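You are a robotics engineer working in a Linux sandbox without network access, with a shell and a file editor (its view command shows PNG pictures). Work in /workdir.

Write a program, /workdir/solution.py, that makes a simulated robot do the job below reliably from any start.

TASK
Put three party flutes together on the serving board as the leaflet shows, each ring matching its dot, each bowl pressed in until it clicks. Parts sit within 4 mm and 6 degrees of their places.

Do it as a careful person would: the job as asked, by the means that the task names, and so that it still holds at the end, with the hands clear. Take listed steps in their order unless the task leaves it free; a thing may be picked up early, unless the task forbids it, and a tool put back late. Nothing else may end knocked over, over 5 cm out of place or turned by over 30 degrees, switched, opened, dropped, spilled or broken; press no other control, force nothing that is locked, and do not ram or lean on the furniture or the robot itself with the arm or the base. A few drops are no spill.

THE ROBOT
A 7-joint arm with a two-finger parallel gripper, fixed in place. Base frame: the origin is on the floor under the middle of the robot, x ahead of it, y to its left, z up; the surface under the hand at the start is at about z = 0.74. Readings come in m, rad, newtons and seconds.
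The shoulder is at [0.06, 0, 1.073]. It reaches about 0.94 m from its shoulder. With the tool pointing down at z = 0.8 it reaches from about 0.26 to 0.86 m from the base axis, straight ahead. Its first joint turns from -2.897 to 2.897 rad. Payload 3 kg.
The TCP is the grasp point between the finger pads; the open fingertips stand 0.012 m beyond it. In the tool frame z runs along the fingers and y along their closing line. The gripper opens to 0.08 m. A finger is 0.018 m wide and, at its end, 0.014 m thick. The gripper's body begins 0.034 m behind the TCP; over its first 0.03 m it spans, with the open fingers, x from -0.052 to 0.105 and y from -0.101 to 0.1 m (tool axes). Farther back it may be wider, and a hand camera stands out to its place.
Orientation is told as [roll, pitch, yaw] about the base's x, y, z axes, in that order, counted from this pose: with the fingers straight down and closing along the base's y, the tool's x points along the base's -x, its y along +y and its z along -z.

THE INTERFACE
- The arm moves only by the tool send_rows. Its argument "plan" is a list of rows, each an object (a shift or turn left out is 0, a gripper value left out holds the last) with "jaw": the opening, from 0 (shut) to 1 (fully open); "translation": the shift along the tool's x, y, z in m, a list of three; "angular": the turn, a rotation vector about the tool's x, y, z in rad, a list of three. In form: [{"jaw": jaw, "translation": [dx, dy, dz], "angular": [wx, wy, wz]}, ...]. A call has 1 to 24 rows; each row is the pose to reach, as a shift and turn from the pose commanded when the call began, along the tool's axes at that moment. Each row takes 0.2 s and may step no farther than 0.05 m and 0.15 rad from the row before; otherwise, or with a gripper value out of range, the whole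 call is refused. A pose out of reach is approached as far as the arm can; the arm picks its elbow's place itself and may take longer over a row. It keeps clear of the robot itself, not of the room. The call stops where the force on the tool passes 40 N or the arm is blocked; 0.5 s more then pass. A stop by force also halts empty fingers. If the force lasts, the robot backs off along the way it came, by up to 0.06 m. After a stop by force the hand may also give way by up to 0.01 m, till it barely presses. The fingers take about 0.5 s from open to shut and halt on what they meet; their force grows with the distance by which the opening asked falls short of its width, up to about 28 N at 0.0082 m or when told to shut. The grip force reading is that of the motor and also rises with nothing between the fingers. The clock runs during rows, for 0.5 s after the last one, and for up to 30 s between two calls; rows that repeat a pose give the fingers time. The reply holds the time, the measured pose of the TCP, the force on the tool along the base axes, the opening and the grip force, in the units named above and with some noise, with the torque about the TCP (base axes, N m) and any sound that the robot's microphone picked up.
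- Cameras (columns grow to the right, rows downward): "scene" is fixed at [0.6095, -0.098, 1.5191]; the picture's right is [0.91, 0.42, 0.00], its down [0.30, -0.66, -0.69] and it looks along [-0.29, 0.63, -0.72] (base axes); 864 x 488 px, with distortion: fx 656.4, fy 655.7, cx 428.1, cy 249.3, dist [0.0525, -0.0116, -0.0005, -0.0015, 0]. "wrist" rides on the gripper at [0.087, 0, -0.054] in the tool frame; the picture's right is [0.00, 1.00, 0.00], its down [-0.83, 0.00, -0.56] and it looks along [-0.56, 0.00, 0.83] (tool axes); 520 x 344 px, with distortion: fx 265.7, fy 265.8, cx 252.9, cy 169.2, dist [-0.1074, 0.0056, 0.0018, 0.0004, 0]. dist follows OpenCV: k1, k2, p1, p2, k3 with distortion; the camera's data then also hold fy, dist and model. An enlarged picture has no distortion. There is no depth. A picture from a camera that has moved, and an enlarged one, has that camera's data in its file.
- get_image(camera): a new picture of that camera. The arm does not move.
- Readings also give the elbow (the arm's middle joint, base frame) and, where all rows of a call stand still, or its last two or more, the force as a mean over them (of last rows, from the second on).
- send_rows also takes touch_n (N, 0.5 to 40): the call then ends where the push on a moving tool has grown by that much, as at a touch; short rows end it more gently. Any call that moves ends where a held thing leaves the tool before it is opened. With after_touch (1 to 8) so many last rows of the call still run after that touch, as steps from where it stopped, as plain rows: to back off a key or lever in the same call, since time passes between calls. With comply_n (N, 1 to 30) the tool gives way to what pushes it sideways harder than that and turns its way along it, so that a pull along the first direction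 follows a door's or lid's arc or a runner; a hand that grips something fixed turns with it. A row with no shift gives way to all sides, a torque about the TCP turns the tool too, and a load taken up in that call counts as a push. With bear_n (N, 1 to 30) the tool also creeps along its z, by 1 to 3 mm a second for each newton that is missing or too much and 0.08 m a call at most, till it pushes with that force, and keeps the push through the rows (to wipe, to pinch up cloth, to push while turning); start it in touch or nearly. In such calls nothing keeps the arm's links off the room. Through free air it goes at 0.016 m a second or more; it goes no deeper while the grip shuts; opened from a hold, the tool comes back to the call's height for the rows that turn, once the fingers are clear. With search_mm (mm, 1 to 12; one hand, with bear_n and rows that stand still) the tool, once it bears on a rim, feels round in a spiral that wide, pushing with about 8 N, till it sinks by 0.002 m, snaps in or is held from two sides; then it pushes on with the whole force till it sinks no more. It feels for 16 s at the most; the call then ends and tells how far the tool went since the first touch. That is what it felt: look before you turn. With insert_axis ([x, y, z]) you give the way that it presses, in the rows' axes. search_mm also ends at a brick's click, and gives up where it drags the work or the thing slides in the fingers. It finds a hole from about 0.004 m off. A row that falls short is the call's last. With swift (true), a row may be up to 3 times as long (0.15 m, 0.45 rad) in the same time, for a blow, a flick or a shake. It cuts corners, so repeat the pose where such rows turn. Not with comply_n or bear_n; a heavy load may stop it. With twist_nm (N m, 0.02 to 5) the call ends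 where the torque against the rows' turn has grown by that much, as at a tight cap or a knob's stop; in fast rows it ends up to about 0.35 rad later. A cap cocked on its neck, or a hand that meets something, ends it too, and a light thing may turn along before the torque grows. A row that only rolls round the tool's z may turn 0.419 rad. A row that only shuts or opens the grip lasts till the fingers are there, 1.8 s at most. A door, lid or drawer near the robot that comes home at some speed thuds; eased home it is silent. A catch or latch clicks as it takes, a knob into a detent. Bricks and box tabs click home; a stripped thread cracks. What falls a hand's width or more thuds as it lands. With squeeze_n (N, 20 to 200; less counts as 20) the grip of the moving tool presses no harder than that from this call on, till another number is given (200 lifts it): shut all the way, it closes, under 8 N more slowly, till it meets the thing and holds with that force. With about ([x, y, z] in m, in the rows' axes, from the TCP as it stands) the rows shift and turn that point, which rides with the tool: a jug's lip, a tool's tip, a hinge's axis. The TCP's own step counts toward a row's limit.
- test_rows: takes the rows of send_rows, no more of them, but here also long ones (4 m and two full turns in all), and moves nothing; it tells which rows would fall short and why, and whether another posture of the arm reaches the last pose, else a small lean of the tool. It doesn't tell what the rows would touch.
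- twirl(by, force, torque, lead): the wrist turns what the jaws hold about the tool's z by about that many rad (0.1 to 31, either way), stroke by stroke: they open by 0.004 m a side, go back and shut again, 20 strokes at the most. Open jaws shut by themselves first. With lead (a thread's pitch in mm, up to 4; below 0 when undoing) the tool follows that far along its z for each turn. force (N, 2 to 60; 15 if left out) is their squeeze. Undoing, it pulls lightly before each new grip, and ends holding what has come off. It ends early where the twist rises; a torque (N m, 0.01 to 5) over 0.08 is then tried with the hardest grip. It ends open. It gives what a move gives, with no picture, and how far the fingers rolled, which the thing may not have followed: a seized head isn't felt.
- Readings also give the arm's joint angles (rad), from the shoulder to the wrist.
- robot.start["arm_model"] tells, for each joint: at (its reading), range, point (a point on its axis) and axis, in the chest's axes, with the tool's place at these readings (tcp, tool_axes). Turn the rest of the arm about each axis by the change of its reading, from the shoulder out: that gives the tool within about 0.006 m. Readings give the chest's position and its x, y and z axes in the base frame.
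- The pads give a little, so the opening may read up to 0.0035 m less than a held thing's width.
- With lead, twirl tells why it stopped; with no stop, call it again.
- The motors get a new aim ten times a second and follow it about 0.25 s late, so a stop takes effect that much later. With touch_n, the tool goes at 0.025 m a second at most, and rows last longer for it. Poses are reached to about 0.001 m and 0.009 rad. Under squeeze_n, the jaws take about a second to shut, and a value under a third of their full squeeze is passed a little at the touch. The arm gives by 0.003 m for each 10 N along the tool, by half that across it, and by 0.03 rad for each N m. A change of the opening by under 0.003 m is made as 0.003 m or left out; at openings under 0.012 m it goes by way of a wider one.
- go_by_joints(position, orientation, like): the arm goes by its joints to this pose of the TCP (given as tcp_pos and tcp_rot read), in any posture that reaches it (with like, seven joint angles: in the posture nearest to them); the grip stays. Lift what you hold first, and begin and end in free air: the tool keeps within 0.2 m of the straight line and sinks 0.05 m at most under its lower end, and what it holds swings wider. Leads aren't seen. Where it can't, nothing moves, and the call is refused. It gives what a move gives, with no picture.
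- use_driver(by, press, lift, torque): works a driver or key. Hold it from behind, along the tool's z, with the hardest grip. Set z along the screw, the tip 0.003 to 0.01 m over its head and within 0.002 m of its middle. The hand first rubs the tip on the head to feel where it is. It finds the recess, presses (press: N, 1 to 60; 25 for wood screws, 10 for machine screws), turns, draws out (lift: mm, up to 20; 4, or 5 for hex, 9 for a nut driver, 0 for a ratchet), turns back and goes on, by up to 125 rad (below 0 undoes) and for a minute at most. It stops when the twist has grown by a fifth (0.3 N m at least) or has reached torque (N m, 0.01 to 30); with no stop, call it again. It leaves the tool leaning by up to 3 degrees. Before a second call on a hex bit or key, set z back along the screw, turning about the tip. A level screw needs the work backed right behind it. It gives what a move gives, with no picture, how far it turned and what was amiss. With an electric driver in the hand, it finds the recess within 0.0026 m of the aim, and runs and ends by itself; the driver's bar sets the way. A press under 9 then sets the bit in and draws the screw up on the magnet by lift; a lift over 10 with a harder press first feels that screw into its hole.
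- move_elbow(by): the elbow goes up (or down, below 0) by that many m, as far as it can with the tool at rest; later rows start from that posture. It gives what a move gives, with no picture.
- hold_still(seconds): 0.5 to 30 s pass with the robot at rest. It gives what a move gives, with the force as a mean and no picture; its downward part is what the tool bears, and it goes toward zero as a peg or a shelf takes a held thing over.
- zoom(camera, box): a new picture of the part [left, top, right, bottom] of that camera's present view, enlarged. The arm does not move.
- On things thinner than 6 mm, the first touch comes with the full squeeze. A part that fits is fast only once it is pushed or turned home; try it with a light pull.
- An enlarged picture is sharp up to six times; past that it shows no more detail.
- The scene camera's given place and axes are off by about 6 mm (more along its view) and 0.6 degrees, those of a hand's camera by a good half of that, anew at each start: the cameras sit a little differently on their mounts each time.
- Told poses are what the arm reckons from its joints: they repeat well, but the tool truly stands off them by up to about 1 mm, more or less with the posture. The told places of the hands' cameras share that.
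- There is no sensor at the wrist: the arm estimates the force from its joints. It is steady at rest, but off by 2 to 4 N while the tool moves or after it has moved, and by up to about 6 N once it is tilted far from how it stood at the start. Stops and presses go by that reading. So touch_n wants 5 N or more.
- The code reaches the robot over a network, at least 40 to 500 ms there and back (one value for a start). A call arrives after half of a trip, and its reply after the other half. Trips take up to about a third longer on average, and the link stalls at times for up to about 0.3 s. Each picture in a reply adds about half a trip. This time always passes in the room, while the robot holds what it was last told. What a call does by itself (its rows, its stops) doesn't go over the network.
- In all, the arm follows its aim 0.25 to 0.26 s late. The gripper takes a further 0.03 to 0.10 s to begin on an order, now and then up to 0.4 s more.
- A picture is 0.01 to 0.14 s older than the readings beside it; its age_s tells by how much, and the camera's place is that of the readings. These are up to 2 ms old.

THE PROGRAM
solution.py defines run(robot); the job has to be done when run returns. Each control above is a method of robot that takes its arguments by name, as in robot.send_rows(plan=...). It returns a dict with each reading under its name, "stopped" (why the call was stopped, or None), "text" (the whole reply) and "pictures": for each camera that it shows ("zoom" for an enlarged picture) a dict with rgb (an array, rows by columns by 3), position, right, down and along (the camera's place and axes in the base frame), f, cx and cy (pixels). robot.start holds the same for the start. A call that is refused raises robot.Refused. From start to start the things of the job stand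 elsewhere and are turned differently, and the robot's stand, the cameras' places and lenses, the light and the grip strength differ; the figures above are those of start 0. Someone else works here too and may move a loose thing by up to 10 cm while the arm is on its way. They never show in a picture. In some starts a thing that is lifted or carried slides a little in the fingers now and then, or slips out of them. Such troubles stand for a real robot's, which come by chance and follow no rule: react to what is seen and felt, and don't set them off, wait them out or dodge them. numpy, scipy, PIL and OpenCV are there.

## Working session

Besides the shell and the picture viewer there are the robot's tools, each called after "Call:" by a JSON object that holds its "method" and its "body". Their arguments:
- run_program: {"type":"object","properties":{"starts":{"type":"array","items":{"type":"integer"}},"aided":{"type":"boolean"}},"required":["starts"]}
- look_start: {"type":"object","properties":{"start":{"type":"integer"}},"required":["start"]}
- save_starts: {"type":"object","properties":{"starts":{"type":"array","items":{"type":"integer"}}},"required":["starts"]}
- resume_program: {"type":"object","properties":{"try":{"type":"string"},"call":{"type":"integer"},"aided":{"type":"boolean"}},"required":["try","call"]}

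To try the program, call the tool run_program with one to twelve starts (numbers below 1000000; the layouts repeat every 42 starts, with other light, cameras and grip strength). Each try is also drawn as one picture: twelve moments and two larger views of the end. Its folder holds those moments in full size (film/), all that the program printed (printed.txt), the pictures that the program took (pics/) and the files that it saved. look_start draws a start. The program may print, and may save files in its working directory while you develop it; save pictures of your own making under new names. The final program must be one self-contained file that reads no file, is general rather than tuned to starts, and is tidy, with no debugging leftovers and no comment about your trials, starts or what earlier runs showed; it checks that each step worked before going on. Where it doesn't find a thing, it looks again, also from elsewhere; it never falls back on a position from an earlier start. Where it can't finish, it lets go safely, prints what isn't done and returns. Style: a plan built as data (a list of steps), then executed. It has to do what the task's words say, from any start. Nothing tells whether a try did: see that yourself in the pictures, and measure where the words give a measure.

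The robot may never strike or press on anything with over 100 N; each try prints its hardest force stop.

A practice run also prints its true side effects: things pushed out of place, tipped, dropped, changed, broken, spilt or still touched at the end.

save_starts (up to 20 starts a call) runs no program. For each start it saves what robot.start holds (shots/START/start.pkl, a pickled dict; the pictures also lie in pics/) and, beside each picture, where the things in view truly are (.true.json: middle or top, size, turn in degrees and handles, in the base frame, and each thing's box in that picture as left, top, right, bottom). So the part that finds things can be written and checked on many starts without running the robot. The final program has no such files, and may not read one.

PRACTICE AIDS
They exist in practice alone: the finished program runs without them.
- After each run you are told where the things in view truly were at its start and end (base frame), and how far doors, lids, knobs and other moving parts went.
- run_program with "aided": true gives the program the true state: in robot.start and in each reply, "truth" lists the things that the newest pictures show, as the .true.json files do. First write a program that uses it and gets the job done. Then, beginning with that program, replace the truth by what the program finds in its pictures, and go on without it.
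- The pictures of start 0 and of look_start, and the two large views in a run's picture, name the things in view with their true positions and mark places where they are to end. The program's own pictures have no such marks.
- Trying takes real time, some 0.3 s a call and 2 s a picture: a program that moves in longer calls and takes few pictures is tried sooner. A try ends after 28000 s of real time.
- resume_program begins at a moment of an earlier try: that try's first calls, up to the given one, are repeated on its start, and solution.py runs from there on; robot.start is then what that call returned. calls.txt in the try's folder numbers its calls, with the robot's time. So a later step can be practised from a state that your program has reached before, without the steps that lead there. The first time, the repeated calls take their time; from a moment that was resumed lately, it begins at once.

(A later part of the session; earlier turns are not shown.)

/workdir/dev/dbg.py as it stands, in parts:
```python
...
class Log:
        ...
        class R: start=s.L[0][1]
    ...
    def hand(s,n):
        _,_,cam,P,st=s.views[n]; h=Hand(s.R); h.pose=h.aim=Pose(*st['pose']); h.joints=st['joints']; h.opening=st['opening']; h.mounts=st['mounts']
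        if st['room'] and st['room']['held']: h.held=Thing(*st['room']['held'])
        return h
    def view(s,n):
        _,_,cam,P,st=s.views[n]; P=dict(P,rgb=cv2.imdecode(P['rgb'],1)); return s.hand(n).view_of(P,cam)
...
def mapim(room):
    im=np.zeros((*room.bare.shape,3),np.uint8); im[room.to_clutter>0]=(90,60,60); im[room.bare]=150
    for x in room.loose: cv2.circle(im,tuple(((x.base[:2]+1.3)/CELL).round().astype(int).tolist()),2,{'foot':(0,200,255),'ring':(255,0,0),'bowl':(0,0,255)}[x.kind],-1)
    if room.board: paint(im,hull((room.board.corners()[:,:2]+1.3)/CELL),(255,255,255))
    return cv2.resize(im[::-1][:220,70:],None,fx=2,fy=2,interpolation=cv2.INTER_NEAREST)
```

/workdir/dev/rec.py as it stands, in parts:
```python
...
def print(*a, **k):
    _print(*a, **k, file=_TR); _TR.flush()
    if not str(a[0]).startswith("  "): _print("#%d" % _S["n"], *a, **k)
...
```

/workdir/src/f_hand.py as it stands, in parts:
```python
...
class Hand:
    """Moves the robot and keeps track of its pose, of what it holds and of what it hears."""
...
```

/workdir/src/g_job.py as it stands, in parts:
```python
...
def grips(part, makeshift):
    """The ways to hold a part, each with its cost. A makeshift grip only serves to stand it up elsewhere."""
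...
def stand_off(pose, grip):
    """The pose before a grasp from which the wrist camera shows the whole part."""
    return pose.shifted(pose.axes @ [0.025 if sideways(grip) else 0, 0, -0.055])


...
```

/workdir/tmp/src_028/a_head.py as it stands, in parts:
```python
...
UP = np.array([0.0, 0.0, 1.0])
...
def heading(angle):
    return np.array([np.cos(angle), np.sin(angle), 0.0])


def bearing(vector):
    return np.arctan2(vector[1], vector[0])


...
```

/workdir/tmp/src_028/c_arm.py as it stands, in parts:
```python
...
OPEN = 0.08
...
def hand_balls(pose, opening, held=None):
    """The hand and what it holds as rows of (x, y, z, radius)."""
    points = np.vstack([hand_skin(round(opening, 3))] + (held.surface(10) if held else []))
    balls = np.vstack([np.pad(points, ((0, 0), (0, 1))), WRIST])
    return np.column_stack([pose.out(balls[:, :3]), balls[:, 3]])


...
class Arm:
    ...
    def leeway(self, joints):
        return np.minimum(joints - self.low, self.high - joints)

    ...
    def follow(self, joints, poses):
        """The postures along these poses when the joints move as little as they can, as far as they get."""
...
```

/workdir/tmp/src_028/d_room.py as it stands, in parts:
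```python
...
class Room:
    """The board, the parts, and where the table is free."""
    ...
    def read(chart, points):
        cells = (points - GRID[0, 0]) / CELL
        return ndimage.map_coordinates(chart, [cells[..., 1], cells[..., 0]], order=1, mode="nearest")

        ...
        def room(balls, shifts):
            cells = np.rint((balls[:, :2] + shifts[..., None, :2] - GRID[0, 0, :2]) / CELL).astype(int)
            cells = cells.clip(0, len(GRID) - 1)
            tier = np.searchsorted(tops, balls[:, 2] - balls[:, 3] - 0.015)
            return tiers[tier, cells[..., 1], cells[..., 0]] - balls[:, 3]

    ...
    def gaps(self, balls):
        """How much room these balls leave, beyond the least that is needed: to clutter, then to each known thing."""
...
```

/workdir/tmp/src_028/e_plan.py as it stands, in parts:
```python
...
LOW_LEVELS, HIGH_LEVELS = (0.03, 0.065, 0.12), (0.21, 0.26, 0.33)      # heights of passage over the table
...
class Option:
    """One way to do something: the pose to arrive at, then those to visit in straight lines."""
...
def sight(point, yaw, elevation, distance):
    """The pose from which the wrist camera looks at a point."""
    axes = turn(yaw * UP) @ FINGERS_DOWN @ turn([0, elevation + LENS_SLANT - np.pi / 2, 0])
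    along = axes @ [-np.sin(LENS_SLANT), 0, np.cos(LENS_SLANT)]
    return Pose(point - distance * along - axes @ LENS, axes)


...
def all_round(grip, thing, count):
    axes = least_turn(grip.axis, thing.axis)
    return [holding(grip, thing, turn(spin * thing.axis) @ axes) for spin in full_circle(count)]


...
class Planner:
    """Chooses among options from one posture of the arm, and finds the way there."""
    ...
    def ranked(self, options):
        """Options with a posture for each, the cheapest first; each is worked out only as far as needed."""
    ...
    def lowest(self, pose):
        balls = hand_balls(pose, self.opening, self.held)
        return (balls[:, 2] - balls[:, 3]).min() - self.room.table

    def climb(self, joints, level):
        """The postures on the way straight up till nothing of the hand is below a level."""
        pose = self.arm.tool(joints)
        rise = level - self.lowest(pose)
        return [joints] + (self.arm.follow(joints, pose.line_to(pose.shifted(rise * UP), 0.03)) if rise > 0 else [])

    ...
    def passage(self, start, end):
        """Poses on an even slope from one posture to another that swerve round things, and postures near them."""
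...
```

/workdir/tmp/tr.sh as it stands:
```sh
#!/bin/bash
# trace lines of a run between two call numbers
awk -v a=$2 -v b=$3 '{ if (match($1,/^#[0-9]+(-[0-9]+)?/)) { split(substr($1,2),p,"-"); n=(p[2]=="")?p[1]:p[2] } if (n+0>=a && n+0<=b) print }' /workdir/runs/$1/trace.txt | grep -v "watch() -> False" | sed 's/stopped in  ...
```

```bash
cd /workdir && cat > tmp/t31.py <<'EOF'
exec(open('/workdir/dev/data.py').read())
L=Log(sys.argv[1])
for n in range(int(sys.argv[2]),int(sys.argv[3])+1):
    if n not in L.calls: continue
    _,_,name,kw,r=L.calls[n]
    if name=='get_image': print(n,name,kw); continue
    print(n,name,{k:(np.round(v,3) if isinstance(v,list) else v) for k,v in kw.items() if k in('touch_n','squeeze_n')},'t=%.1f'%r['clock'],np.round(r['tcp_pos'],3),'w=%.4f g=%.1f'%(r['grip_width'],r['gripper_force']),r['ft_force'],r['stopped'],r.get('heard'), (r['text'][:400] if len(sys.argv)>4 and n==int(sys.argv[3]) else ''))
EOF
python3 tmp/t31.py 031_start122 144 154 1; python3 tmp/t31.py 031_start130 100 108 1;  python3 tmp/t31.py 031_start129 39 46
```

```text
144 send_rows {} t=264.2 [0.385 0.711 0.835] w=0.0500 g=0.0 [-1.0, 1.1, -0.7] None None 
145 send_rows {'touch_n': 14} t=266.2 [0.384 0.711 0.81 ] w=0.0500 g=0.0 [-0.6, 1.6, -1.2] None None 
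146 get_image {'camera': 'wrist'}
147 send_rows {'touch_n': 14} t=270.6 [0.398 0.715 0.758] w=0.0500 g=0.0 [-0.7, 1.9, -1.1] None None 
148 send_rows {'touch_n': 14} t=271.7 [0.398 0.715 0.757] w=0.0500 g=0.0 [-0.6, 1.9, -1.7] None None 
149 send_rows {'squeeze_n': 100} t=273.1 [0.398 0.715 0.757] w=0.0291 g=36.6 [-0.2, 1.6, -1.1] None None 
150 send_rows {} t=274.7 [0.398 0.714 0.787] w=0.0291 g=35.7 [-0.3, 1.4, -2.8] None None 
151 send_rows {} t=280.4 [0.302 0.484 0.814] w=0.0291 g=36.7 [-1.7, -0.7, -1.2] None None 
152 send_rows {} t=282.8 [0.401 0.544 0.818] w=0.0000 g=28.2 [-0.4, 0.4, -0.8] stopped in row 5: the held thing left the tool; the commanded pose is now the measured one None 
153 send_rows {} t=284.0 [0.402 0.544 0.842] w=0.0000 g=27.7 [0.2, 1.5, 0.0] stopped in row 1: the held thing left the tool; the commanded pose is now the measured one None 
154 send_rows {} t=285.4 [0.402 0.543 0.842] w=0.0000 g=27.8 [0.0, 1.2, -0.2] None None clock: 285.4
tcp_pos: [0.4015, 0.5434, 0.8419]
tcp_rot: [0.004, -0.25, -0.264]
ft_force: [0.0, 1.2, -0.2]
mean force: [0.01, 1.26, -0.14]
torque: [-0.07, 0.04, 0.06]
grip_width: 0.0
gripper_force: 27.8
joint angles: [1.613, 0.677, -0.592, 1.908, 0.197, 0.607, 1.241]
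elbow: [0.0958, 0.253, 1.2759]
joints allow a turn about the tool's z of: [1.222, -5.585]
chest position: [-0.0001, -0.0001, 1.073]
c
100 get_image {'camera': 'wrist'}
101 send_rows {} t=195.8 [0.803 0.153 0.82 ] w=0.0396 g=0.1 [-0.2, 0.3, -0.8] None None 
102 get_image {'camera': 'wrist'}
103 send_rows {'touch_n': 14} t=199.9 [0.803 0.154 0.767] w=0.0396 g=0.1 [0.4, 1.0, 0.8] None None 
104 send_rows {'touch_n': 14} t=201.0 [0.803 0.154 0.765] w=0.0396 g=0.1 [0.6, 0.0, 0.3] None None 
105 send_rows {'squeeze_n': 100} t=202.4 [0.803 0.154 0.765] w=0.0158 g=32.5 [0.6, 0.0, 0.4] None None 
106 send_rows {} t=204.5 [0.803 0.154 0.795] w=0.0017 g=0.1 [-0.2, -0.7, -1.4] None None 
107 send_rows {} t=205.5 [0.803 0.154 0.798] w=0.0000 g=25.7 [-0.7, -0.5, -0.2] stopped in row 1: the held thing left the tool; the commanded pose is now the measured one None 
108 send_rows {} t=206.8 [0.803 0.154 0.797] w=0.0000 g=25.9 [-0.6, -0.4, -0.5] None None clock: 206.8
tcp_pos: [0.8033, 0.1538, 0.7974]
tcp_rot: [0.001, 0.002, -0.522]
ft_force: [-0.6, -0.4, -0.5]
mean force: [-0.62, -0.46, -0.47]
torque: [0.1, -0.15, 0.02]
grip_width: 0.0
gripper_force: 25.9
joint angles: [0.443, 1.068, -0.368, 1.168, 0.394, 0.972, 0.552]
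elbow: [0.3559, 0.1081, 1.158]
joints allow a turn about the tool's z of: [1.571, -4.538]
chest position: [0.0, -0.0001, 1.073]
ch
39 get_image {'camera': 'wrist'}
40 send_rows {'touch_n': 14} t=86.8 [0.425 0.459 0.766] w=0.0401 g=0.0 [0.6, 0.5, 1.8] None None 
41 send_rows {'touch_n': 14} t=87.8 [0.426 0.458 0.765] w=0.0401 g=0.1 [0.4, 0.5, 1.4] None None 
42 send_rows {'touch_n': 14} t=88.9 [0.425 0.459 0.763] w=0.0401 g=0.0 [-0.1, 0.6, 0.8] None None 
43 send_rows {'touch_n': 14} t=90.0 [0.426 0.458 0.764] w=0.0401 g=0.1 [0.0, 0.9, 0.9] None None 
44 send_rows {'squeeze_n': 100} t=91.2 [0.426 0.458 0.765] w=0.0156 g=36.0 [0.2, 0.6, 0.8] None None 
45 send_rows {} t=93.3 [0.425 0.458 0.794] w=0.0000 g=27.5 [0.0, 0.5, 0.7] stopped in row 2: the held thing left the tool; the commanded pose is now the measured one None 
46 send_rows {} t=95.6 [0.426 0.457 0.962] w=0.0000 g=27.6 [0.5, 0.5, 1.1] None None 
```

```bash
cd /workdir && python3 tmp/t31.py 031_start128 196 206; tmp/tr.sh 031_start128 176 300 170 | head -90
```

```text
196 get_image {'camera': 'wrist'}
197 send_rows {'touch_n': 14} t=287.4 [0.752 0.298 0.797] w=0.0799 g=0.0 [-3.1, 0.4, 2.9] None None 
198 send_rows {'touch_n': 14} t=288.2 [0.752 0.298 0.795] w=0.0799 g=0.2 [-3.1, 1.0, 3.6] None None 
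199 send_rows {'squeeze_n': 100} t=289.8 [0.752 0.298 0.794] w=0.0436 g=41.9 [-3.1, 1.9, 4.0] None None 
200 send_rows {} t=291.2 [0.751 0.3   0.824] w=0.0439 g=0.0 [-2.3, 0.7, 0.5] None None 
201 send_rows {} t=296.6 [0.644 0.379 0.899] w=0.0370 g=41.9 [-0.2, 1.1, 2.4] None None 
202 send_rows {} t=299.7 [0.566 0.374 0.893] w=0.0092 g=42.8 [1.1, 2.4, 1.0] stopped in row 14: the held thing left the tool; the commanded pose is now the measured one None 
203 send_rows {} t=301.8 [0.566 0.374 1.053] w=0.0092 g=42.8 [-0.9, 1.6, 0.2] None None 
204 send_rows {} t=307.2 [0.51  0.349 1.074] w=0.0799 g=0.1 [-0.7, 0.8, 1.9] None thud, thud 
205 send_rows {} t=308.8 [0.52  0.343 1.094] w=0.0799 g=0.1 [0.2, 2.5, 1.3] None None 
206 send_rows {} t=309.8 [0.52  0.344 1.094] w=0.0799 g=0.0 [0.7, 2.6, 1.3] None None 
#176-176 t=259 cpu=0.0 sits(view, ('ring', 'red')) -> True 
#150-176 t=259 cpu=5.0 fit_part(ring, red) -> None 
#176-176 t=259 cpu=1.0 plan([144], 0.0800) -> Route(joints=True n=14 rise=5 z=[ 0.5   0.87 -0.  ]) 
#176-199 t=290 cpu=2.2 pick([3 bowl], [1 bowl]) -> True w=0.0436 q=[ 0.28  1.02 -0.05  1.6   2.29  1.25  0.41]
#199-199 t=290 cpu=0.7 plan([48]) -> Route(joints=False n=47 rise=1 z=[-0.92  0.38 -0.  ]) 
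#202 stop=row 14: the held thing left the tool; the commanded pose is now the measured one heard=None F=[1.1, 2.4, 1.0]
#199-202 t=300 carry([1 bowl], 0.0170) RAISED
#176-202 t=300 fit_part(bowl, purple) RAISED
put the bowl at the purple dot: the bowl left the fingers
#202-202 t=300 cpu=0.2 plan([100]) -> Route(joints=False n=29 rise=6 z=[-0.27 -0.18 -0.95]) 
#204 stop=None heard=thud, thud F=[-0.7, 0.8, 1.9]
#207-207 t=310 cpu=0.1 plan([100]) -> Route(joints=False n=12 rise=0 z=[ 0.01 -0.08 -1.  ]) 
#210-210 t=314 cpu=0.2 plan([100]) -> Route(joints=False n=15 rise=1 z=[-0.08  0.01 -1.  ]) 
#207-214 t=320 cpu=1.9 examine(('bowl', 'pink'), [0.4461 0.4498 0.7594]) -> bowl/pink@[0.447  0.4084 0.7634]^[-0.026  1.     0.   ] 
#214-214 t=320 cpu=0.2 plan([100]) -> Route(joints=False n=14 rise=1 z=[ 0.   -0.08 -1.  ]) 
#218-218 t=327 cpu=0.2 plan([100]) -> Route(joints=False n=15 rise=1 z=[-0.08  0.02 -1.  ]) 
#214-222 t=333 cpu=2.3 examine(('bowl', 'pink'), [0.5397 0.435  0.7594]) -> bowl/pink@[0.5739 0.4012 0.7634]^[-0.736  0.677  0.   ] 
#202-222 t=333 cpu=4.9 search([('bowl', 'pink')]) -> None 
bowl/pink@[0.5222 0.2354 0.7394]^[0. 0. 1.]
bowl/pink@[0.447  0.4084 0.7634]^[-0.026  1.     0.   ]
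bowl/pink@[0.5739 0.4012 0.7634]^[-0.736  0.677  0.   ]
#222-222 t=333 cpu=0.4 plan([96], 0.0800) -> Route(joints=False n=5 rise=1 z=[-0.  0. -1.]) 
#222-231 t=347 cpu=1.3 pick([2 bowl], [1 bowl]) -> True w=0.0426 q=[ 1.33  0.9  -0.63  1.75  0.75  0.74  1.04]
#231-231 t=347 cpu=1.3 plan([48]) -> Route(joints=False n=34 rise=3 z=[-0.26  0.97 -0.  ]) 
#237-238 t=359 cpu=0.8 check_grip() -> None bowl/pink@[-0.0583  0.      0.0042]^[1.    0.    0.002]
#231-242 t=364 cpu=2.2 carry([1 bowl], 0.0170) -> bowl/pink@[0.3594 0.492  0.9234]^[-0. -0. -1.] q=[ 0.87  0.54 -0.16  2.29  2.05  1.5  -2.82]
#243 stop=row 6: TOUCH heard=None F=[-2.2, 0.9, 2.3]
#242-243 t=366 cpu=0.0 lower(bowl/pink@[0.3594 0.492  0.9234]^[-0. -0. -1.], 0.0010) -> 0.0021 [-2.2  0.9  2.3]
#250 stop=None heard=snap F=[-5.3, -0.2, 26.9]
#243-251 t=372 cpu=0.0 press(('bowl', 'purple'), 0.0071) -> 26.9000 [-2.4  3.2  5.6]
#255-255 t=375 cpu=0.5 sits(view, ('bowl', 'purple')) -> True 
#202-255 t=375 cpu=9.2 fit_part(bowl, purple) -> None 
#255-255 t=375 cpu=0.1 plan([48], 0.0800) -> None 
#255-255 t=375 cpu=0.1 pick([1 bowl], [1 bowl]) -> False w=0.0587 q=[ 0.79  0.52 -0.21  2.35  1.92  1.57 -2.85]
#255-255 t=375 cpu=0.9 plan([408], 0.0800) -> None 
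#255-255 t=375 cpu=0.9 pick([1 bowl], [14 bowl]) -> False w=0.0587 q=[ 0.79  0.52 -0.21  2.35  1.92  1.57 -2.85]
#255-255 t=375 cpu=0.4 plan([168], 0.0400) -> None 
#255-255 t=375 cpu=0.4 pick([1 bowl], [7 bowl]) -> False w=0.0587 q=[ 0.79  0.52 -0.21  2.35  1.92  1.57 -2.85]
#255-255 t=375 cpu=0.5 plan([48], 0.0800) -> Route(joints=False n=24 rise=6 z=[-0.71  0.71 -0.  ]) 
#255-266 t=399 cpu=1.5 pick([1 bowl], [1 bowl]) -> True w=0.0436 q=[ 0.43  1.11 -0.4   1.52  1.23  2.12  0.34]
#266-266 t=399 cpu=0.6 plan([48]) -> Route(joints=False n=27 rise=1 z=[-0.79  0.61 -0.  ]) 
#272-273 t=409 cpu=0.8 check_grip() -> None bowl/pink@[-0.0554 -0.      0.0026]^[ 1.    -0.     0.001]
#266-277 t=413 cpu=1.6 carry([1 bowl], 0.0170) -> bowl/pink@[0.327  0.4102 0.9234]^[-0. -0. -1.] q=[ 0.61  0.63 -0.06  2.09  1.26  1.74 -2.75]
#278 stop=row 6: TOUCH heard=None F=[0.7, 1.6, 4.4]
#277-278 t=415 cpu=0.0 lower(bowl/pink@[0.327  0.4102 0.9234]^[-0. -0. -1.], 0.0010) -> 0.0020 [0.7 1.6 4.4]
#283 stop=None heard=snap F=[0.8, 1.2, 20.9]
#278-284 t=420 cpu=0.0 press(('bowl', 'teal'), 0.0070) -> 21.4000 [0.6 2.  3.7]
#288-288 t=423 cpu=0.5 sits(view, ('bowl', 'teal')) -> True 
#255-288 t=423 cpu=5.3 fit_part(bowl, teal) -> None 
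#288-288 t=423 cpu=0.2 plan([48], 0.0800) -> None 
#288-288 t=423 cpu=0.2 pick([1 bowl], [1 bowl]) -> False w=0.0594 q=[ 0.52  0.69 -0.09  1.99  1.17  1.82 -2.74]
#288-288 t=423 cpu=1.2 plan([408], 0.0800) -> None 
#288-288 t=423 cpu=1.2 pick([1 bowl], [14 bowl]) -> False w=0.0594 q=[ 0.52  0.69 -0.09  1.99  1.17  1.82 -2.74]
#288-288 t=423 cpu=0.5 plan([168], 0.0400) -> None 
#288-288 t=423 cpu=0.5 pick([1 bowl], [7 bowl]) -> False w=0.0594 q=[ 0.52  0.69 -0.09  1.99  1.17  1.82 -2.74]
#288-288 t=423 fit_part(bowl, red) RAISED
put the bowl at the red dot: the bowl cannot be got at
#288-288 t=423 cpu=0.3 plan([100]) -> Route(joints=False n=19 rise=6 z=[-0.23 -0.23 -0.95]) 
#293-293 t=435 cpu=0.1 plan([100]) -> Route(joints=False n=10 rise=0 z=[ 0.01 -0.08 -1.  ]) 
#296-296 t=440 cpu=0.2 plan([100]) -> Route(joints=False n=14 rise=1 z=[-0.08  0.01 -1.  ]) 
#293-300 t=445 cpu=2.1 examine(('bowl', 'pink'), [0.4486 0.4496 0.7594]) -> bowl/pink@[0.4471 0.4076 0.7634]^[-0.024  1.     0.   ] 
#288-300 t=445 cpu=2.7 search([('bowl', 'pink')]) -> None 
bowl/pink@[0.4471 0.4076 0.7634]^[-0.024  1.     0.   ]
#300-300 t=445 cpu=0.1 plan([48], 0.0800) -> None 
#300-300 t=445 cpu=0.1 pick([1 bowl], [1 bowl]) -> False w=0.0799 q=[ 0.94  0.19 -0.    2.12  0.09  0.87  1.  ]
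#300-300 t=445 cpu=1.1 plan([408], 0.0800) -> None 
#300-300 t=445 cpu=1.1 pick([1 bowl], [14 bowl]) -> False w=0.0799 q=[ 0.94  0.19 -0.    2.12  0.09  0.87  1.  ]
#300-300 t=445 cpu=0.4 plan([168], 0.0400) -> None 
#300-300 t=445 cpu=0.4 pick([1 bowl], [7 bowl]) -> False w=0.0799 q=[ 0.94  0.19 -0.    2.12  0.09  0.87  1.  ]
#288-300 t=445 fit_part(bowl, red) RAISED
put the bowl at the red dot: the bowl cannot be got at
#300-300 t=445 cpu=0.1 plan([100]) -> Route(joints=False n=10 rise=1 z=[-0.21 -0.25 -0.95]) 
```

```bash
cd /workdir && cat tmp/v.py tmp/t24.py; ls runs/031_start128 runs/031_start128/film
```

```text
exec(open('dev/data.py').read())
L=Log(sys.argv[1]); ims=[]; ns=list(map(int,sys.argv[2:]))
for n in ns:
    h=L.hand(n); r=L.room(n); v=L.view(n)
    ims.append(draw(v,[t for t in [h.load]+r.loose+r.seats if t and v.depth(t.middle)>0.03],1 if len(ns)>4 else 1.5))
mont(ims,min(len(ims),3 if len(ns)>4 else 2),'tmp/a.png',labels=ns)
exec(open('dev/data.py').read())
run,m,kind,col,hover=sys.argv[1],int(sys.argv[2]),sys.argv[3],sys.argv[4],float(sys.argv[5])
L=Log(run); n=min(k for k in L.views if k>m)
r=L.room(n); h=L.hand(n); h.take(L.calls[m][4]); h.aim=h.pose
print([t.base for t in r.loose])
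seat=r.board.seat(kind,col); arm=h.arm
cv2.imwrite('tmp/a.png',mapim(r))
opts=[Option(0,visit(h.held,pose,hover),seat) for pose in all_round(h.held,seat,48)]
loose=list(r.loose)
for skip in loose+[None]:
    r.loose=[t for t in loose if t is not skip]
    P=Planner(h.arm,r,h.joints,h.opening+0.016,h.held)
    R=list(P.ranked(opts)); print('without',skip and skip.base,len(R),[(round(c,2),round(np.degrees(bearing(o.poses[0].axes[:,2])))) for c,o,g in R[:6]])
for k,(cost,o,goal) in enumerate(R[:3]):
    print('goal',cost,goal,o.poses[0].axes[:,2])
    for level in LOW_LEVELS+HIGH_LEVELS:
        rise, top = P.climb(P.joints, level), P.climb(goal, level)[-1]
        poses, postures = P.passage(rise[-1], top)
        descent = poses[-1].line_to(o.poses[0], 0.03)
        at_ends = P.gaps([rise[-1], top], P.held)
        path=arm.follow(rise[-1], poses)
        stops = [arm.follow(joints, [pose]) for joints, pose in zip(postures, poses)][::-4][::-1]
        print('  ',level,'%.2f %.2f'%(P.lowest(arm.tool(rise[-1])),P.lowest(arm.tool(top))),len(path),len(poses),''.join('01'[bool(s)] for s in stops),end=' ')
        if all(stops):
            crossing = [joints for joints, in stops]
            path = [joints for a, b in zip(rise[-1:] + crossing, crossing) for joints in blend(a, b, 0.06)]
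            down=arm.follow(path[-1],descent)
            print((P.gaps(path,P.held)-np.clip(at_ends-0.004,0.002,0.02)).round(3),len(down),len(descent),down and '%.3f %.2f'%(P.gaps(down,P.held).min(),P.cost_of(down[-1],o.poses)),end='')
        print()
runs/031_start128:
calls.txt
film
film.png
log.pkl
pics
printed.txt
solution.py
trace.txt

runs/031_start128/film:
00_0s.png
01_44s.png
02_71s.png
03_113s.png
04_156s.png
05_203s.png
06_279s.png
07_357s.png
08_407s.png
09_507s.png
10_597s.png
11_725s.png
```

```bash
cd /workdir && python3 tmp/v.py 031_start128 207 293 296 300
```

```text
(no output)
```

View /workdir/tmp/a.png

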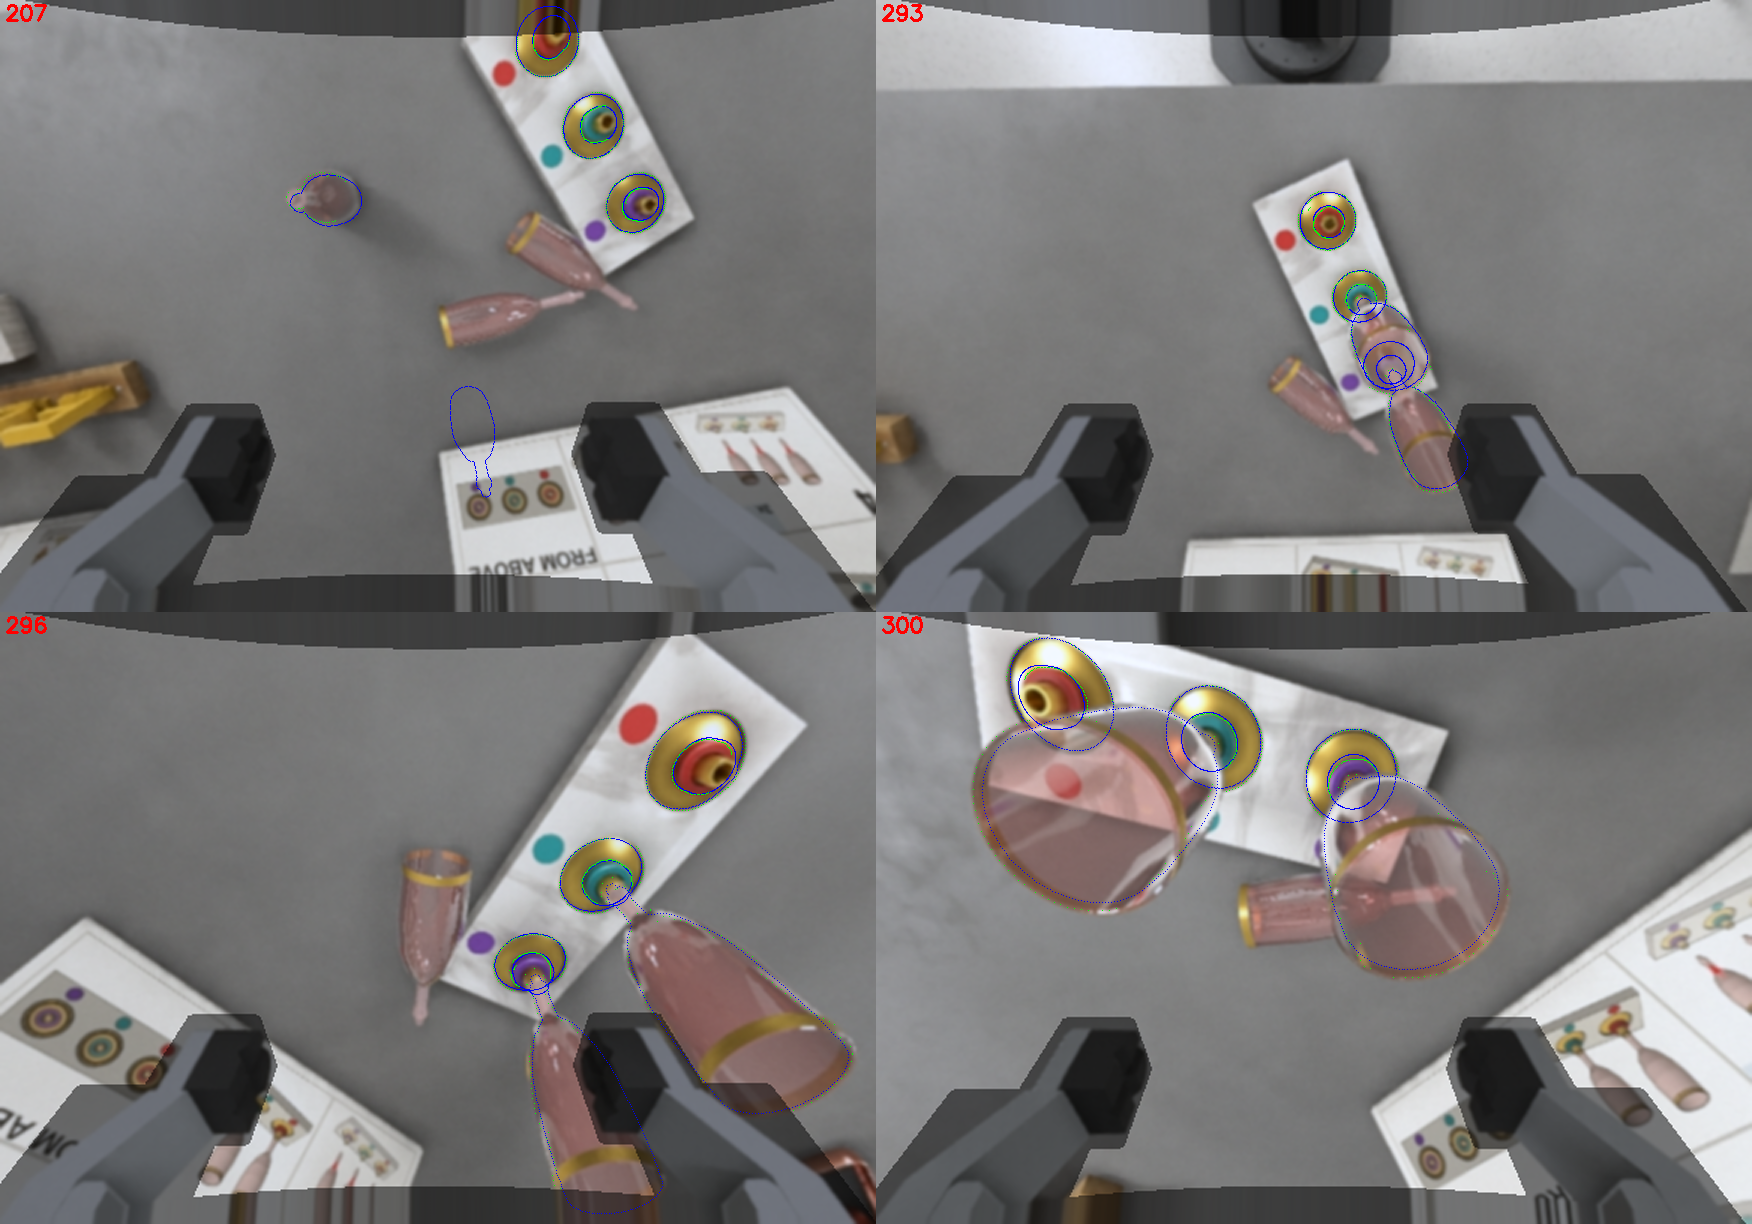

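```bash
cd /workdir && cat > tmp/t32.py <<'EOF'
exec(open('/workdir/dev/data.py').read())
L=Log('031_start126'); print(sorted(L.views))
h=Hand(L.R); v=L.view(0); r=Room(v); print(r.centre, r.scene_camera, h.pose.place,h.joints, h.arm.leeway(h.joints))
P=Planner(h.arm,r,h.joints,OPEN,None)
print('gaps',P.gaps([h.joints]), 'lowest',P.lowest(h.pose))
for lv in HIGH_LEVELS: print(lv,len(P.climb(h.joints,lv)))
point=0.66*heading(bearing(r.centre)+0.5)+r.table*UP
options = [Option(abs(yaw) + 2 * abs(tilt) + 5 * abs(step),[sight(point, bearing(point) + yaw, 1.3 + tilt, 0.5 + step)])
                   for yaw in (0, -0.3, 0.3, -0.7, 0.7) for tilt in (0, -0.2, 0.2, -0.4) for step in (0, -0.05, 0.05, 0.1, 0.17)]
arm=h.arm
for k,(cost,o,goal) in enumerate(itertools.islice(P.ranked(options),2)):
    print('goal',cost,goal)
    for level in HIGH_LEVELS:
        rise, top = P.climb(P.joints, level), P.climb(goal, level)[-1]
        poses, postures = P.passage(rise[-1], top)
        at_ends = P.gaps([rise[-1], top], P.held)
        path=arm.follow(rise[-1], poses)
        print(level,len(rise),len(path),len(poses),at_ends,path and P.gaps(path))
print(L.R.start['arm_model']['at'],L.R.start['arm_model']['range'])
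EOF
python3 tmp/t32.py
```

```text
[0]
[0.271  0.5824 0.74  ] [ 0.5184 -0.1877  1.5072] [-0.0653  0.4052  1.0297] [ 1.297 -0.377  0.557  2.524  0.241  0.956  1.681] [1.5653 1.3509 2.3053 0.5129 2.6213 1.106  0.3959]
gaps [-0.0127  0.2763  0.3729 -0.0363] lowest 0.27770000000000006
0.21 1
0.26 1
0.33 3
goal 0.24289824749417163 [ 1.6442  0.3646  0.1026  1.3487 -0.001   1.7553  0.1109]
0.21 1 18 18 [-0.0127  0.2763  0.3729 -0.0363] [ 0.0051  0.2941  0.3708 -0.037 ]
0.26 1 18 18 [-0.0127  0.2763  0.3729 -0.0363] [ 0.0051  0.2941  0.3708 -0.037 ]
0.33 3 17 17 [ 0.04    0.329   0.3689 -0.0368] [ 0.0498  0.3388  0.3668 -0.0365]
goal 0.3113579804081681 [ 1.2503  0.4234  0.6215  1.3454 -0.1707  1.7677  0.2265]
0.21 1 18 18 [-0.0127  0.2763  0.3729 -0.0363] [ 0.0051  0.2941  0.3713 -0.037 ]
0.26 1 18 18 [-0.0127  0.2763  0.3729 -0.0363] [ 0.0051  0.2941  0.3713 -0.037 ]
0.33 3 17 17 [ 0.04    0.329   0.3689 -0.0368] [ 0.0498  0.3388  0.3682 -0.0365]
[1.29695, -0.37751, 0.55763, 2.52287, 0.2412, 0.95714, 1.68145] [[-2.86234, 2.86234], [-1.72788, 1.72788], [-2.86234, 2.86234], [0.10472, 3.03687], [-2.86234, 2.86234], [-0.57596, 3.12414], [-3.64774, 2.07694]]
```

```bash
cd /workdir && tmp/tr.sh 031_start127 171 262 170 | grep -v "stop=row\|lower(\|check_grip" | head -50; python3 tmp/v.py 031_start127 $(python3 - <<'EOF'
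exec(open('/workdir/dev/data.py').read())
L=Log('031_start127'); s=[k for k in sorted(L.views) if L.views[k][2]=='scene']; w=[k for k in sorted(L.views) if L.views[k][2]=='wrist']
print(w[1],[k for k in s if k>171][0],[k for k in s if k>240][0],[k for k in w if k>240][0])
EOF
)
```

```text
#171-171 t=295 cpu=0.0 sits(view, ('ring', 'red')) -> True 
#145-171 t=295 cpu=5.8 fit_part(ring, red) -> None 
#171-171 t=295 cpu=0.7 plan([144], 0.0800) -> None 
#171-171 t=295 cpu=0.7 pick([3 bowl], [1 bowl]) -> False w=0.0459 q=[ 0.62  0.07 -0.21  2.69 -0.08  0.62 -0.18]
#171-171 t=295 cpu=0.4 plan([168], 0.0400) -> Route(joints=False n=12 rise=5 z=[-0.  0. -1.]) 
#171-183 t=314 cpu=1.4 pick([1 bowl], [7 bowl]) -> True w=0.0126 q=[ 0.18  0.37 -0.47  2.16  0.26  0.66  0.31]
#183-183 t=314 cpu=0.3 plan([608]) -> Route(joints=False n=6 rise=1 z=[ 0. -0. -1.]) 
#183-192 t=325 cpu=1.4 carry([36 bowl], 0.0060) -> bowl/pink@[ 0.56  -0.22   0.741]^[0. 0. 1.] q=[ 0.12  0.32 -0.53  2.23  0.26  0.65  0.32]
#183-195 t=330 cpu=1.4 put_aside() -> None 
#171-195 t=330 fit_part(bowl, purple) RAISED
put the bowl at the purple dot: a part had to be put elsewhere first
#195-195 t=330 cpu=0.6 plan([144], 0.0800) -> None 
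#195-195 t=330 cpu=0.6 pick([3 bowl], [1 bowl]) -> False w=0.0285 q=[ 0.15  0.2  -0.57  2.22  0.16  0.76  0.39]
#195-195 t=330 cpu=0.3 plan([168], 0.0400) -> Route(joints=False n=6 rise=1 z=[-0.  0. -1.]) 
#195-205 t=344 cpu=1.4 pick([1 bowl], [7 bowl]) -> True w=0.0126 q=[ 0.28  0.25 -0.4   2.32  0.18  0.6   0.54]
#205-205 t=344 cpu=0.3 plan([608]) -> Route(joints=False n=4 rise=2 z=[ 0. -0. -1.]) 
#205-215 t=356 cpu=1.4 carry([36 bowl], 0.0060) -> bowl/pink@[ 0.62  -0.07   0.741]^[0. 0. 1.] q=[ 0.28  0.34 -0.4   2.17  0.2   0.66  0.4 ]
#205-218 t=360 cpu=1.4 put_aside() -> None 
#195-218 t=360 fit_part(bowl, purple) RAISED
put the bowl at the purple dot: a part had to be put elsewhere first
#218-218 t=360 cpu=0.6 plan([144], 0.0800) -> None 
#218-218 t=360 cpu=0.6 pick([3 bowl], [1 bowl]) -> False w=0.0285 q=[ 0.3   0.23 -0.43  2.15  0.13  0.78  0.45]
#218-218 t=360 cpu=0.3 plan([168], 0.0400) -> Route(joints=False n=7 rise=1 z=[-0.  0. -1.]) 
#218-227 t=374 cpu=1.4 pick([1 bowl], [7 bowl]) -> True w=0.0126 q=[ 0.1   0.33 -0.51  2.23  0.26  0.64  0.45]
#227-227 t=374 cpu=0.3 plan([608]) -> Route(joints=False n=6 rise=1 z=[ 0. -0. -1.]) 
#227-236 t=385 cpu=1.4 carry([36 bowl], 0.0060) -> bowl/pink@[ 0.56  -0.22   0.741]^[0. 0. 1.] q=[ 0.08  0.31 -0.49  2.23  0.25  0.65  0.32]
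#227-239 t=389 cpu=1.5 put_aside() -> None 
#218-239 t=389 fit_part(bowl, purple) RAISED
put the bowl at the purple dot: a part had to be put elsewhere first
#239-239 t=389 cpu=0.6 plan([144], 0.0800) -> None 
#239-239 t=389 cpu=0.6 pick([3 bowl], [1 bowl]) -> False w=0.0285 q=[ 0.11  0.2  -0.53  2.21  0.15  0.77  0.39]
#239-239 t=389 cpu=0.5 plan([168], 0.0400) -> Route(joints=False n=6 rise=1 z=[-0.21  0.12 -0.97]) 
#239-248 t=403 cpu=1.5 pick([1 bowl], [7 bowl]) -> True w=0.0126 q=[ 0.2   0.05 -0.42  2.54  0.13  0.8   0.2 ]
#248-248 t=403 cpu=0.3 plan([608]) -> Route(joints=False n=4 rise=1 z=[-0.19  0.15 -0.97]) 
#248-258 t=415 cpu=1.5 carry([36 bowl], 0.0060) -> bowl/pink@[ 0.44  -0.1    0.741]^[0. 0. 1.] q=[ 0.16 -0.   -0.45  2.58  0.12  0.79  0.28]
#248-261 t=419 cpu=1.6 put_aside() -> None 
#239-261 t=419 fit_part(bowl, purple) RAISED
put the bowl at the purple dot: a part had to be put elsewhere first
#261-261 t=419 cpu=0.7 plan([144], 0.0800) -> None 
#261-261 t=419 cpu=0.8 pick([3 bowl], [1 bowl]) -> False w=0.0285 q=[ 0.14 -0.1  -0.44  2.51  0.05  0.95  0.32]
#261-261 t=419 cpu=0.4 plan([168], 0.0400) -> Route(joints=False n=6 rise=1 z=[-0.  0. -1.]) 
```

View /workdir/tmp/a.png

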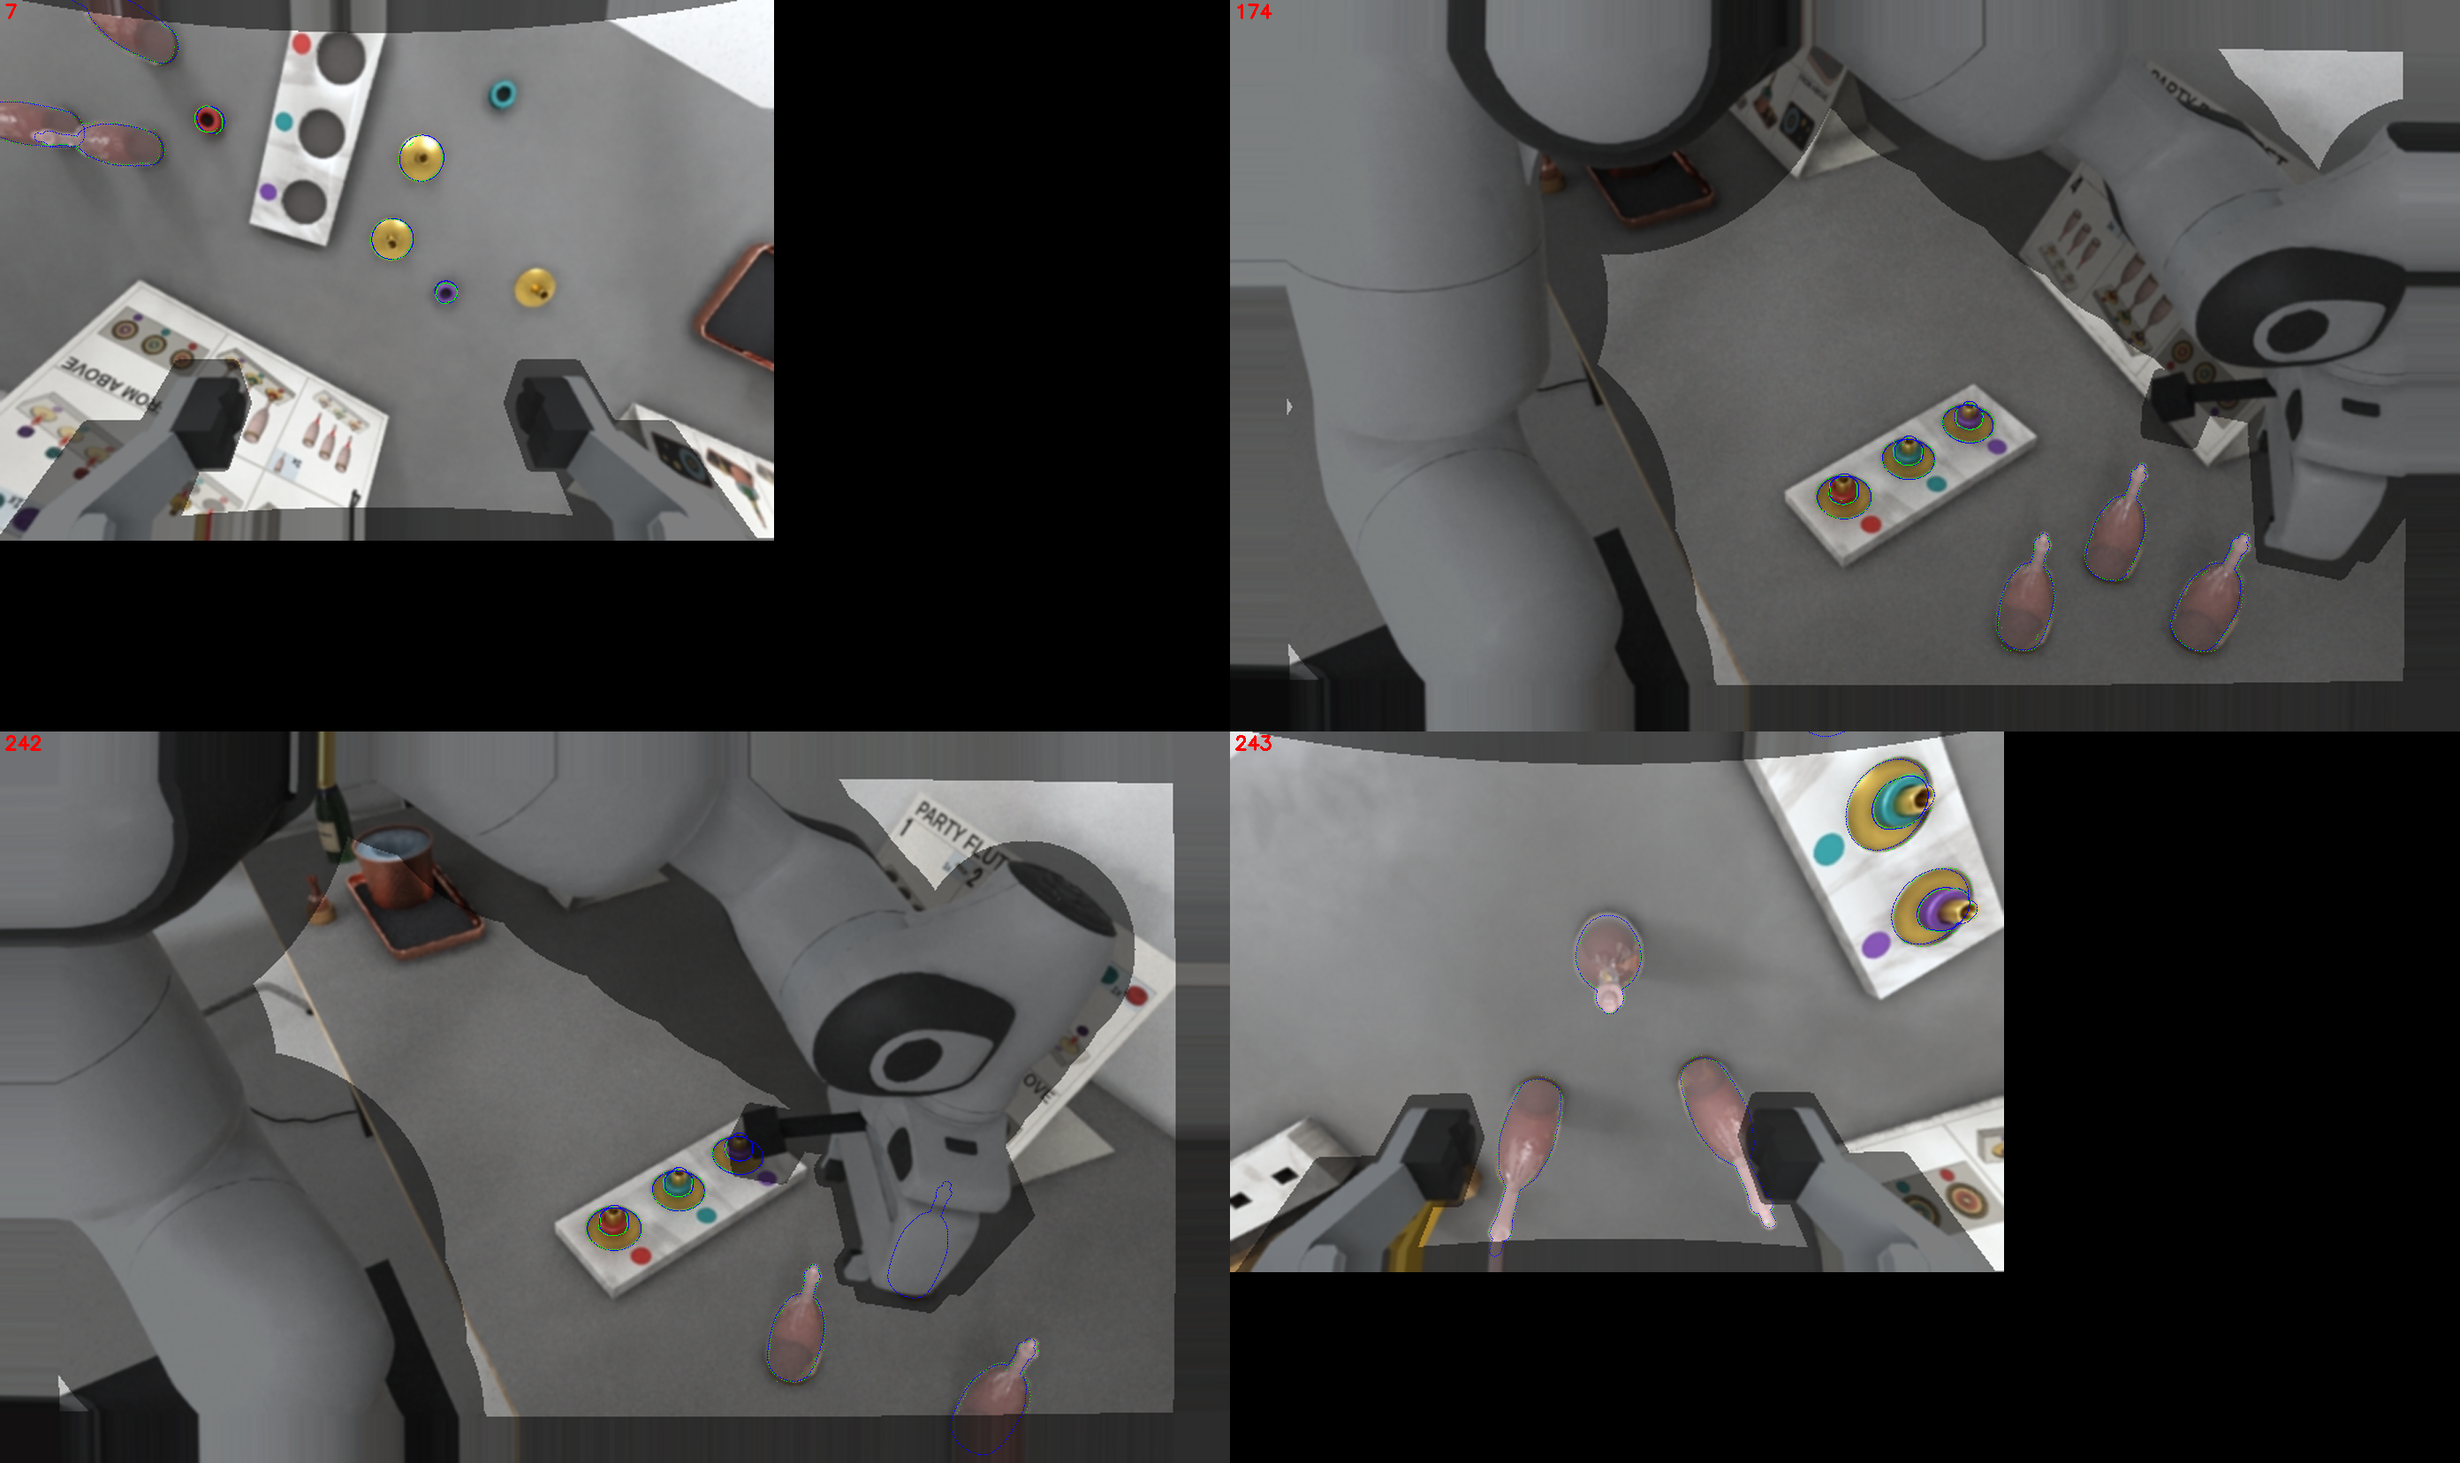

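```bash
cd /workdir && cat > tmp/t33.py <<'EOF'
exec(open('dev/data.py').read())
run,m=sys.argv[1],int(sys.argv[2])
L=Log(run); n=min(k for k in L.views if k>=m)
r=L.room(n); h=L.hand(n); arm=h.arm
print([t.base for t in r.loose], r.table, r.scene_camera)
cv2.imwrite('tmp/b.png',mapim(r))
P=Planner(h.arm,r,h.joints,OPEN,None)
for part in [t for t in r.loose if t.kind=='bowl']:
    grip=grips(part,False)[0][1]
    print('part',part.base)
    opts=[Option(0.4*(1+pose.axes[2,2]),[stand_off(pose,grip),pose],part,grip) for pose in all_round(grip,part,48)]
    for o in opts[::2]:
        g=np.min([r.gaps(hand_balls(p,OPEN)) for p in o.poses],axis=0); ps=arm.postures(o.poses[0])
        best=max([(P.gaps([q]).min(),P.gaps([q]).argmin()) for q in ps[::3]],default=None)
        if len(ps): print('  ',round(np.degrees(bearing(o.poses[0].axes[:,2]))),'hand %.3f@%d'%(g.min(),g.argmin()),len(ps),best and '%.3f@%d'%best)
    R=list(P.ranked(opts)); print(len(R),[(round(c,2),round(np.degrees(bearing(o.poses[0].axes[:,2])))) for c,o,g in R[:6]])
EOF
python3 tmp/t33.py 031_start127 171
```

```text
[array([ 0.6011, -0.165 ,  0.741 ]), array([ 0.5799, -0.067 ,  0.741 ]), array([ 0.4578, -0.0838,  0.741 ])] 0.7409757212432354 [ 0.1032 -0.386   1.4927]
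part [ 0.6011 -0.165   0.741 ]
   0 hand -0.026@6 46 -0.024@6
   15 hand -0.067@0 22 -0.067@0
   30 hand -0.048@0 29 -0.048@0
   45 hand -0.008@0 28 -0.014@0
   60 hand -0.030@0 24 -0.030@0
   75 hand -0.044@0 22 -0.044@0
   90 hand -0.077@0 17 -0.077@0
   -135 hand -0.100@0 9 -0.100@0
   -120 hand -0.027@5 18 -0.023@5
   -105 hand -0.022@5 21 -0.022@5
   -90 hand -0.040@5 27 -0.025@5
   -75 hand -0.048@5 35 -0.025@5
   -60 hand -0.032@5 33 -0.023@6
   -45 hand -0.031@6 35 -0.024@6
   -30 hand -0.063@6 49 -0.053@6
   -15 hand -0.033@6 52 -0.025@6
0 []
part [ 0.5799 -0.067   0.741 ]
   0 hand -0.058@6 54 -0.024@6
   15 hand -0.059@6 40 -0.023@6
   30 hand -0.054@0 27 -0.054@0
   45 hand -0.022@6 33 -0.036@0
   60 hand -0.027@4 29 -0.023@4
   75 hand -0.022@4 26 -0.029@0
   90 hand -0.068@0 24 -0.068@0
   105 hand -0.048@4 20 -0.062@0
   120 hand -0.032@4 12 -0.051@0
   -135 hand -0.065@0 11 -0.065@0
   -120 hand -0.007@0 20 -0.007@0
   -105 hand -0.010@3 24 -0.000@7
   -90 hand -0.032@7 25 -0.015@7
   -75 hand -0.023@7 30 -0.006@7
   -60 hand -0.041@9 34 -0.016@9
   -45 hand -0.032@8 30 -0.016@8
   -30 hand -0.024@6 43 -0.021@6
   -15 hand -0.026@6 54 -0.023@6
0 []
part [ 0.4578 -0.0838  0.741 ]
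   0 hand 0.002@1 39 -0.054@13
   15 hand -0.018@0 43 -0.018@0
   30 hand -0.019@0 41 -0.019@0
   45 hand -0.060@0 38 -0.060@0
   60 hand -0.074@0 36 -0.085@0
   75 hand -0.018@0 35 -0.018@0
   90 hand 0.002@1 34 -0.013@0
   105 hand -0.015@0 32 -0.034@0
   120 hand -0.061@0 29 -0.061@0
   135 hand -0.031@4 26 -0.024@4
   -165 hand -0.059@5 23 -0.047@0
   -150 hand -0.027@5 27 -0.023@5
   -135 hand -0.022@5 30 -0.021@5
   -120 hand -0.028@7 33 -0.011@5
   -105 hand -0.023@7 34 -0.005@7
   -90 hand -0.039@9 36 -0.016@9
   -75 hand -0.037@8 40 -0.016@8
   -60 hand -0.018@8 43 -0.001@8
   -45 hand -0.007@3 42 -0.008@13
   -30 hand 0.002@1 41 -0.029@13
   -15 hand 0.002@1 40 -0.077@13
0 []
```

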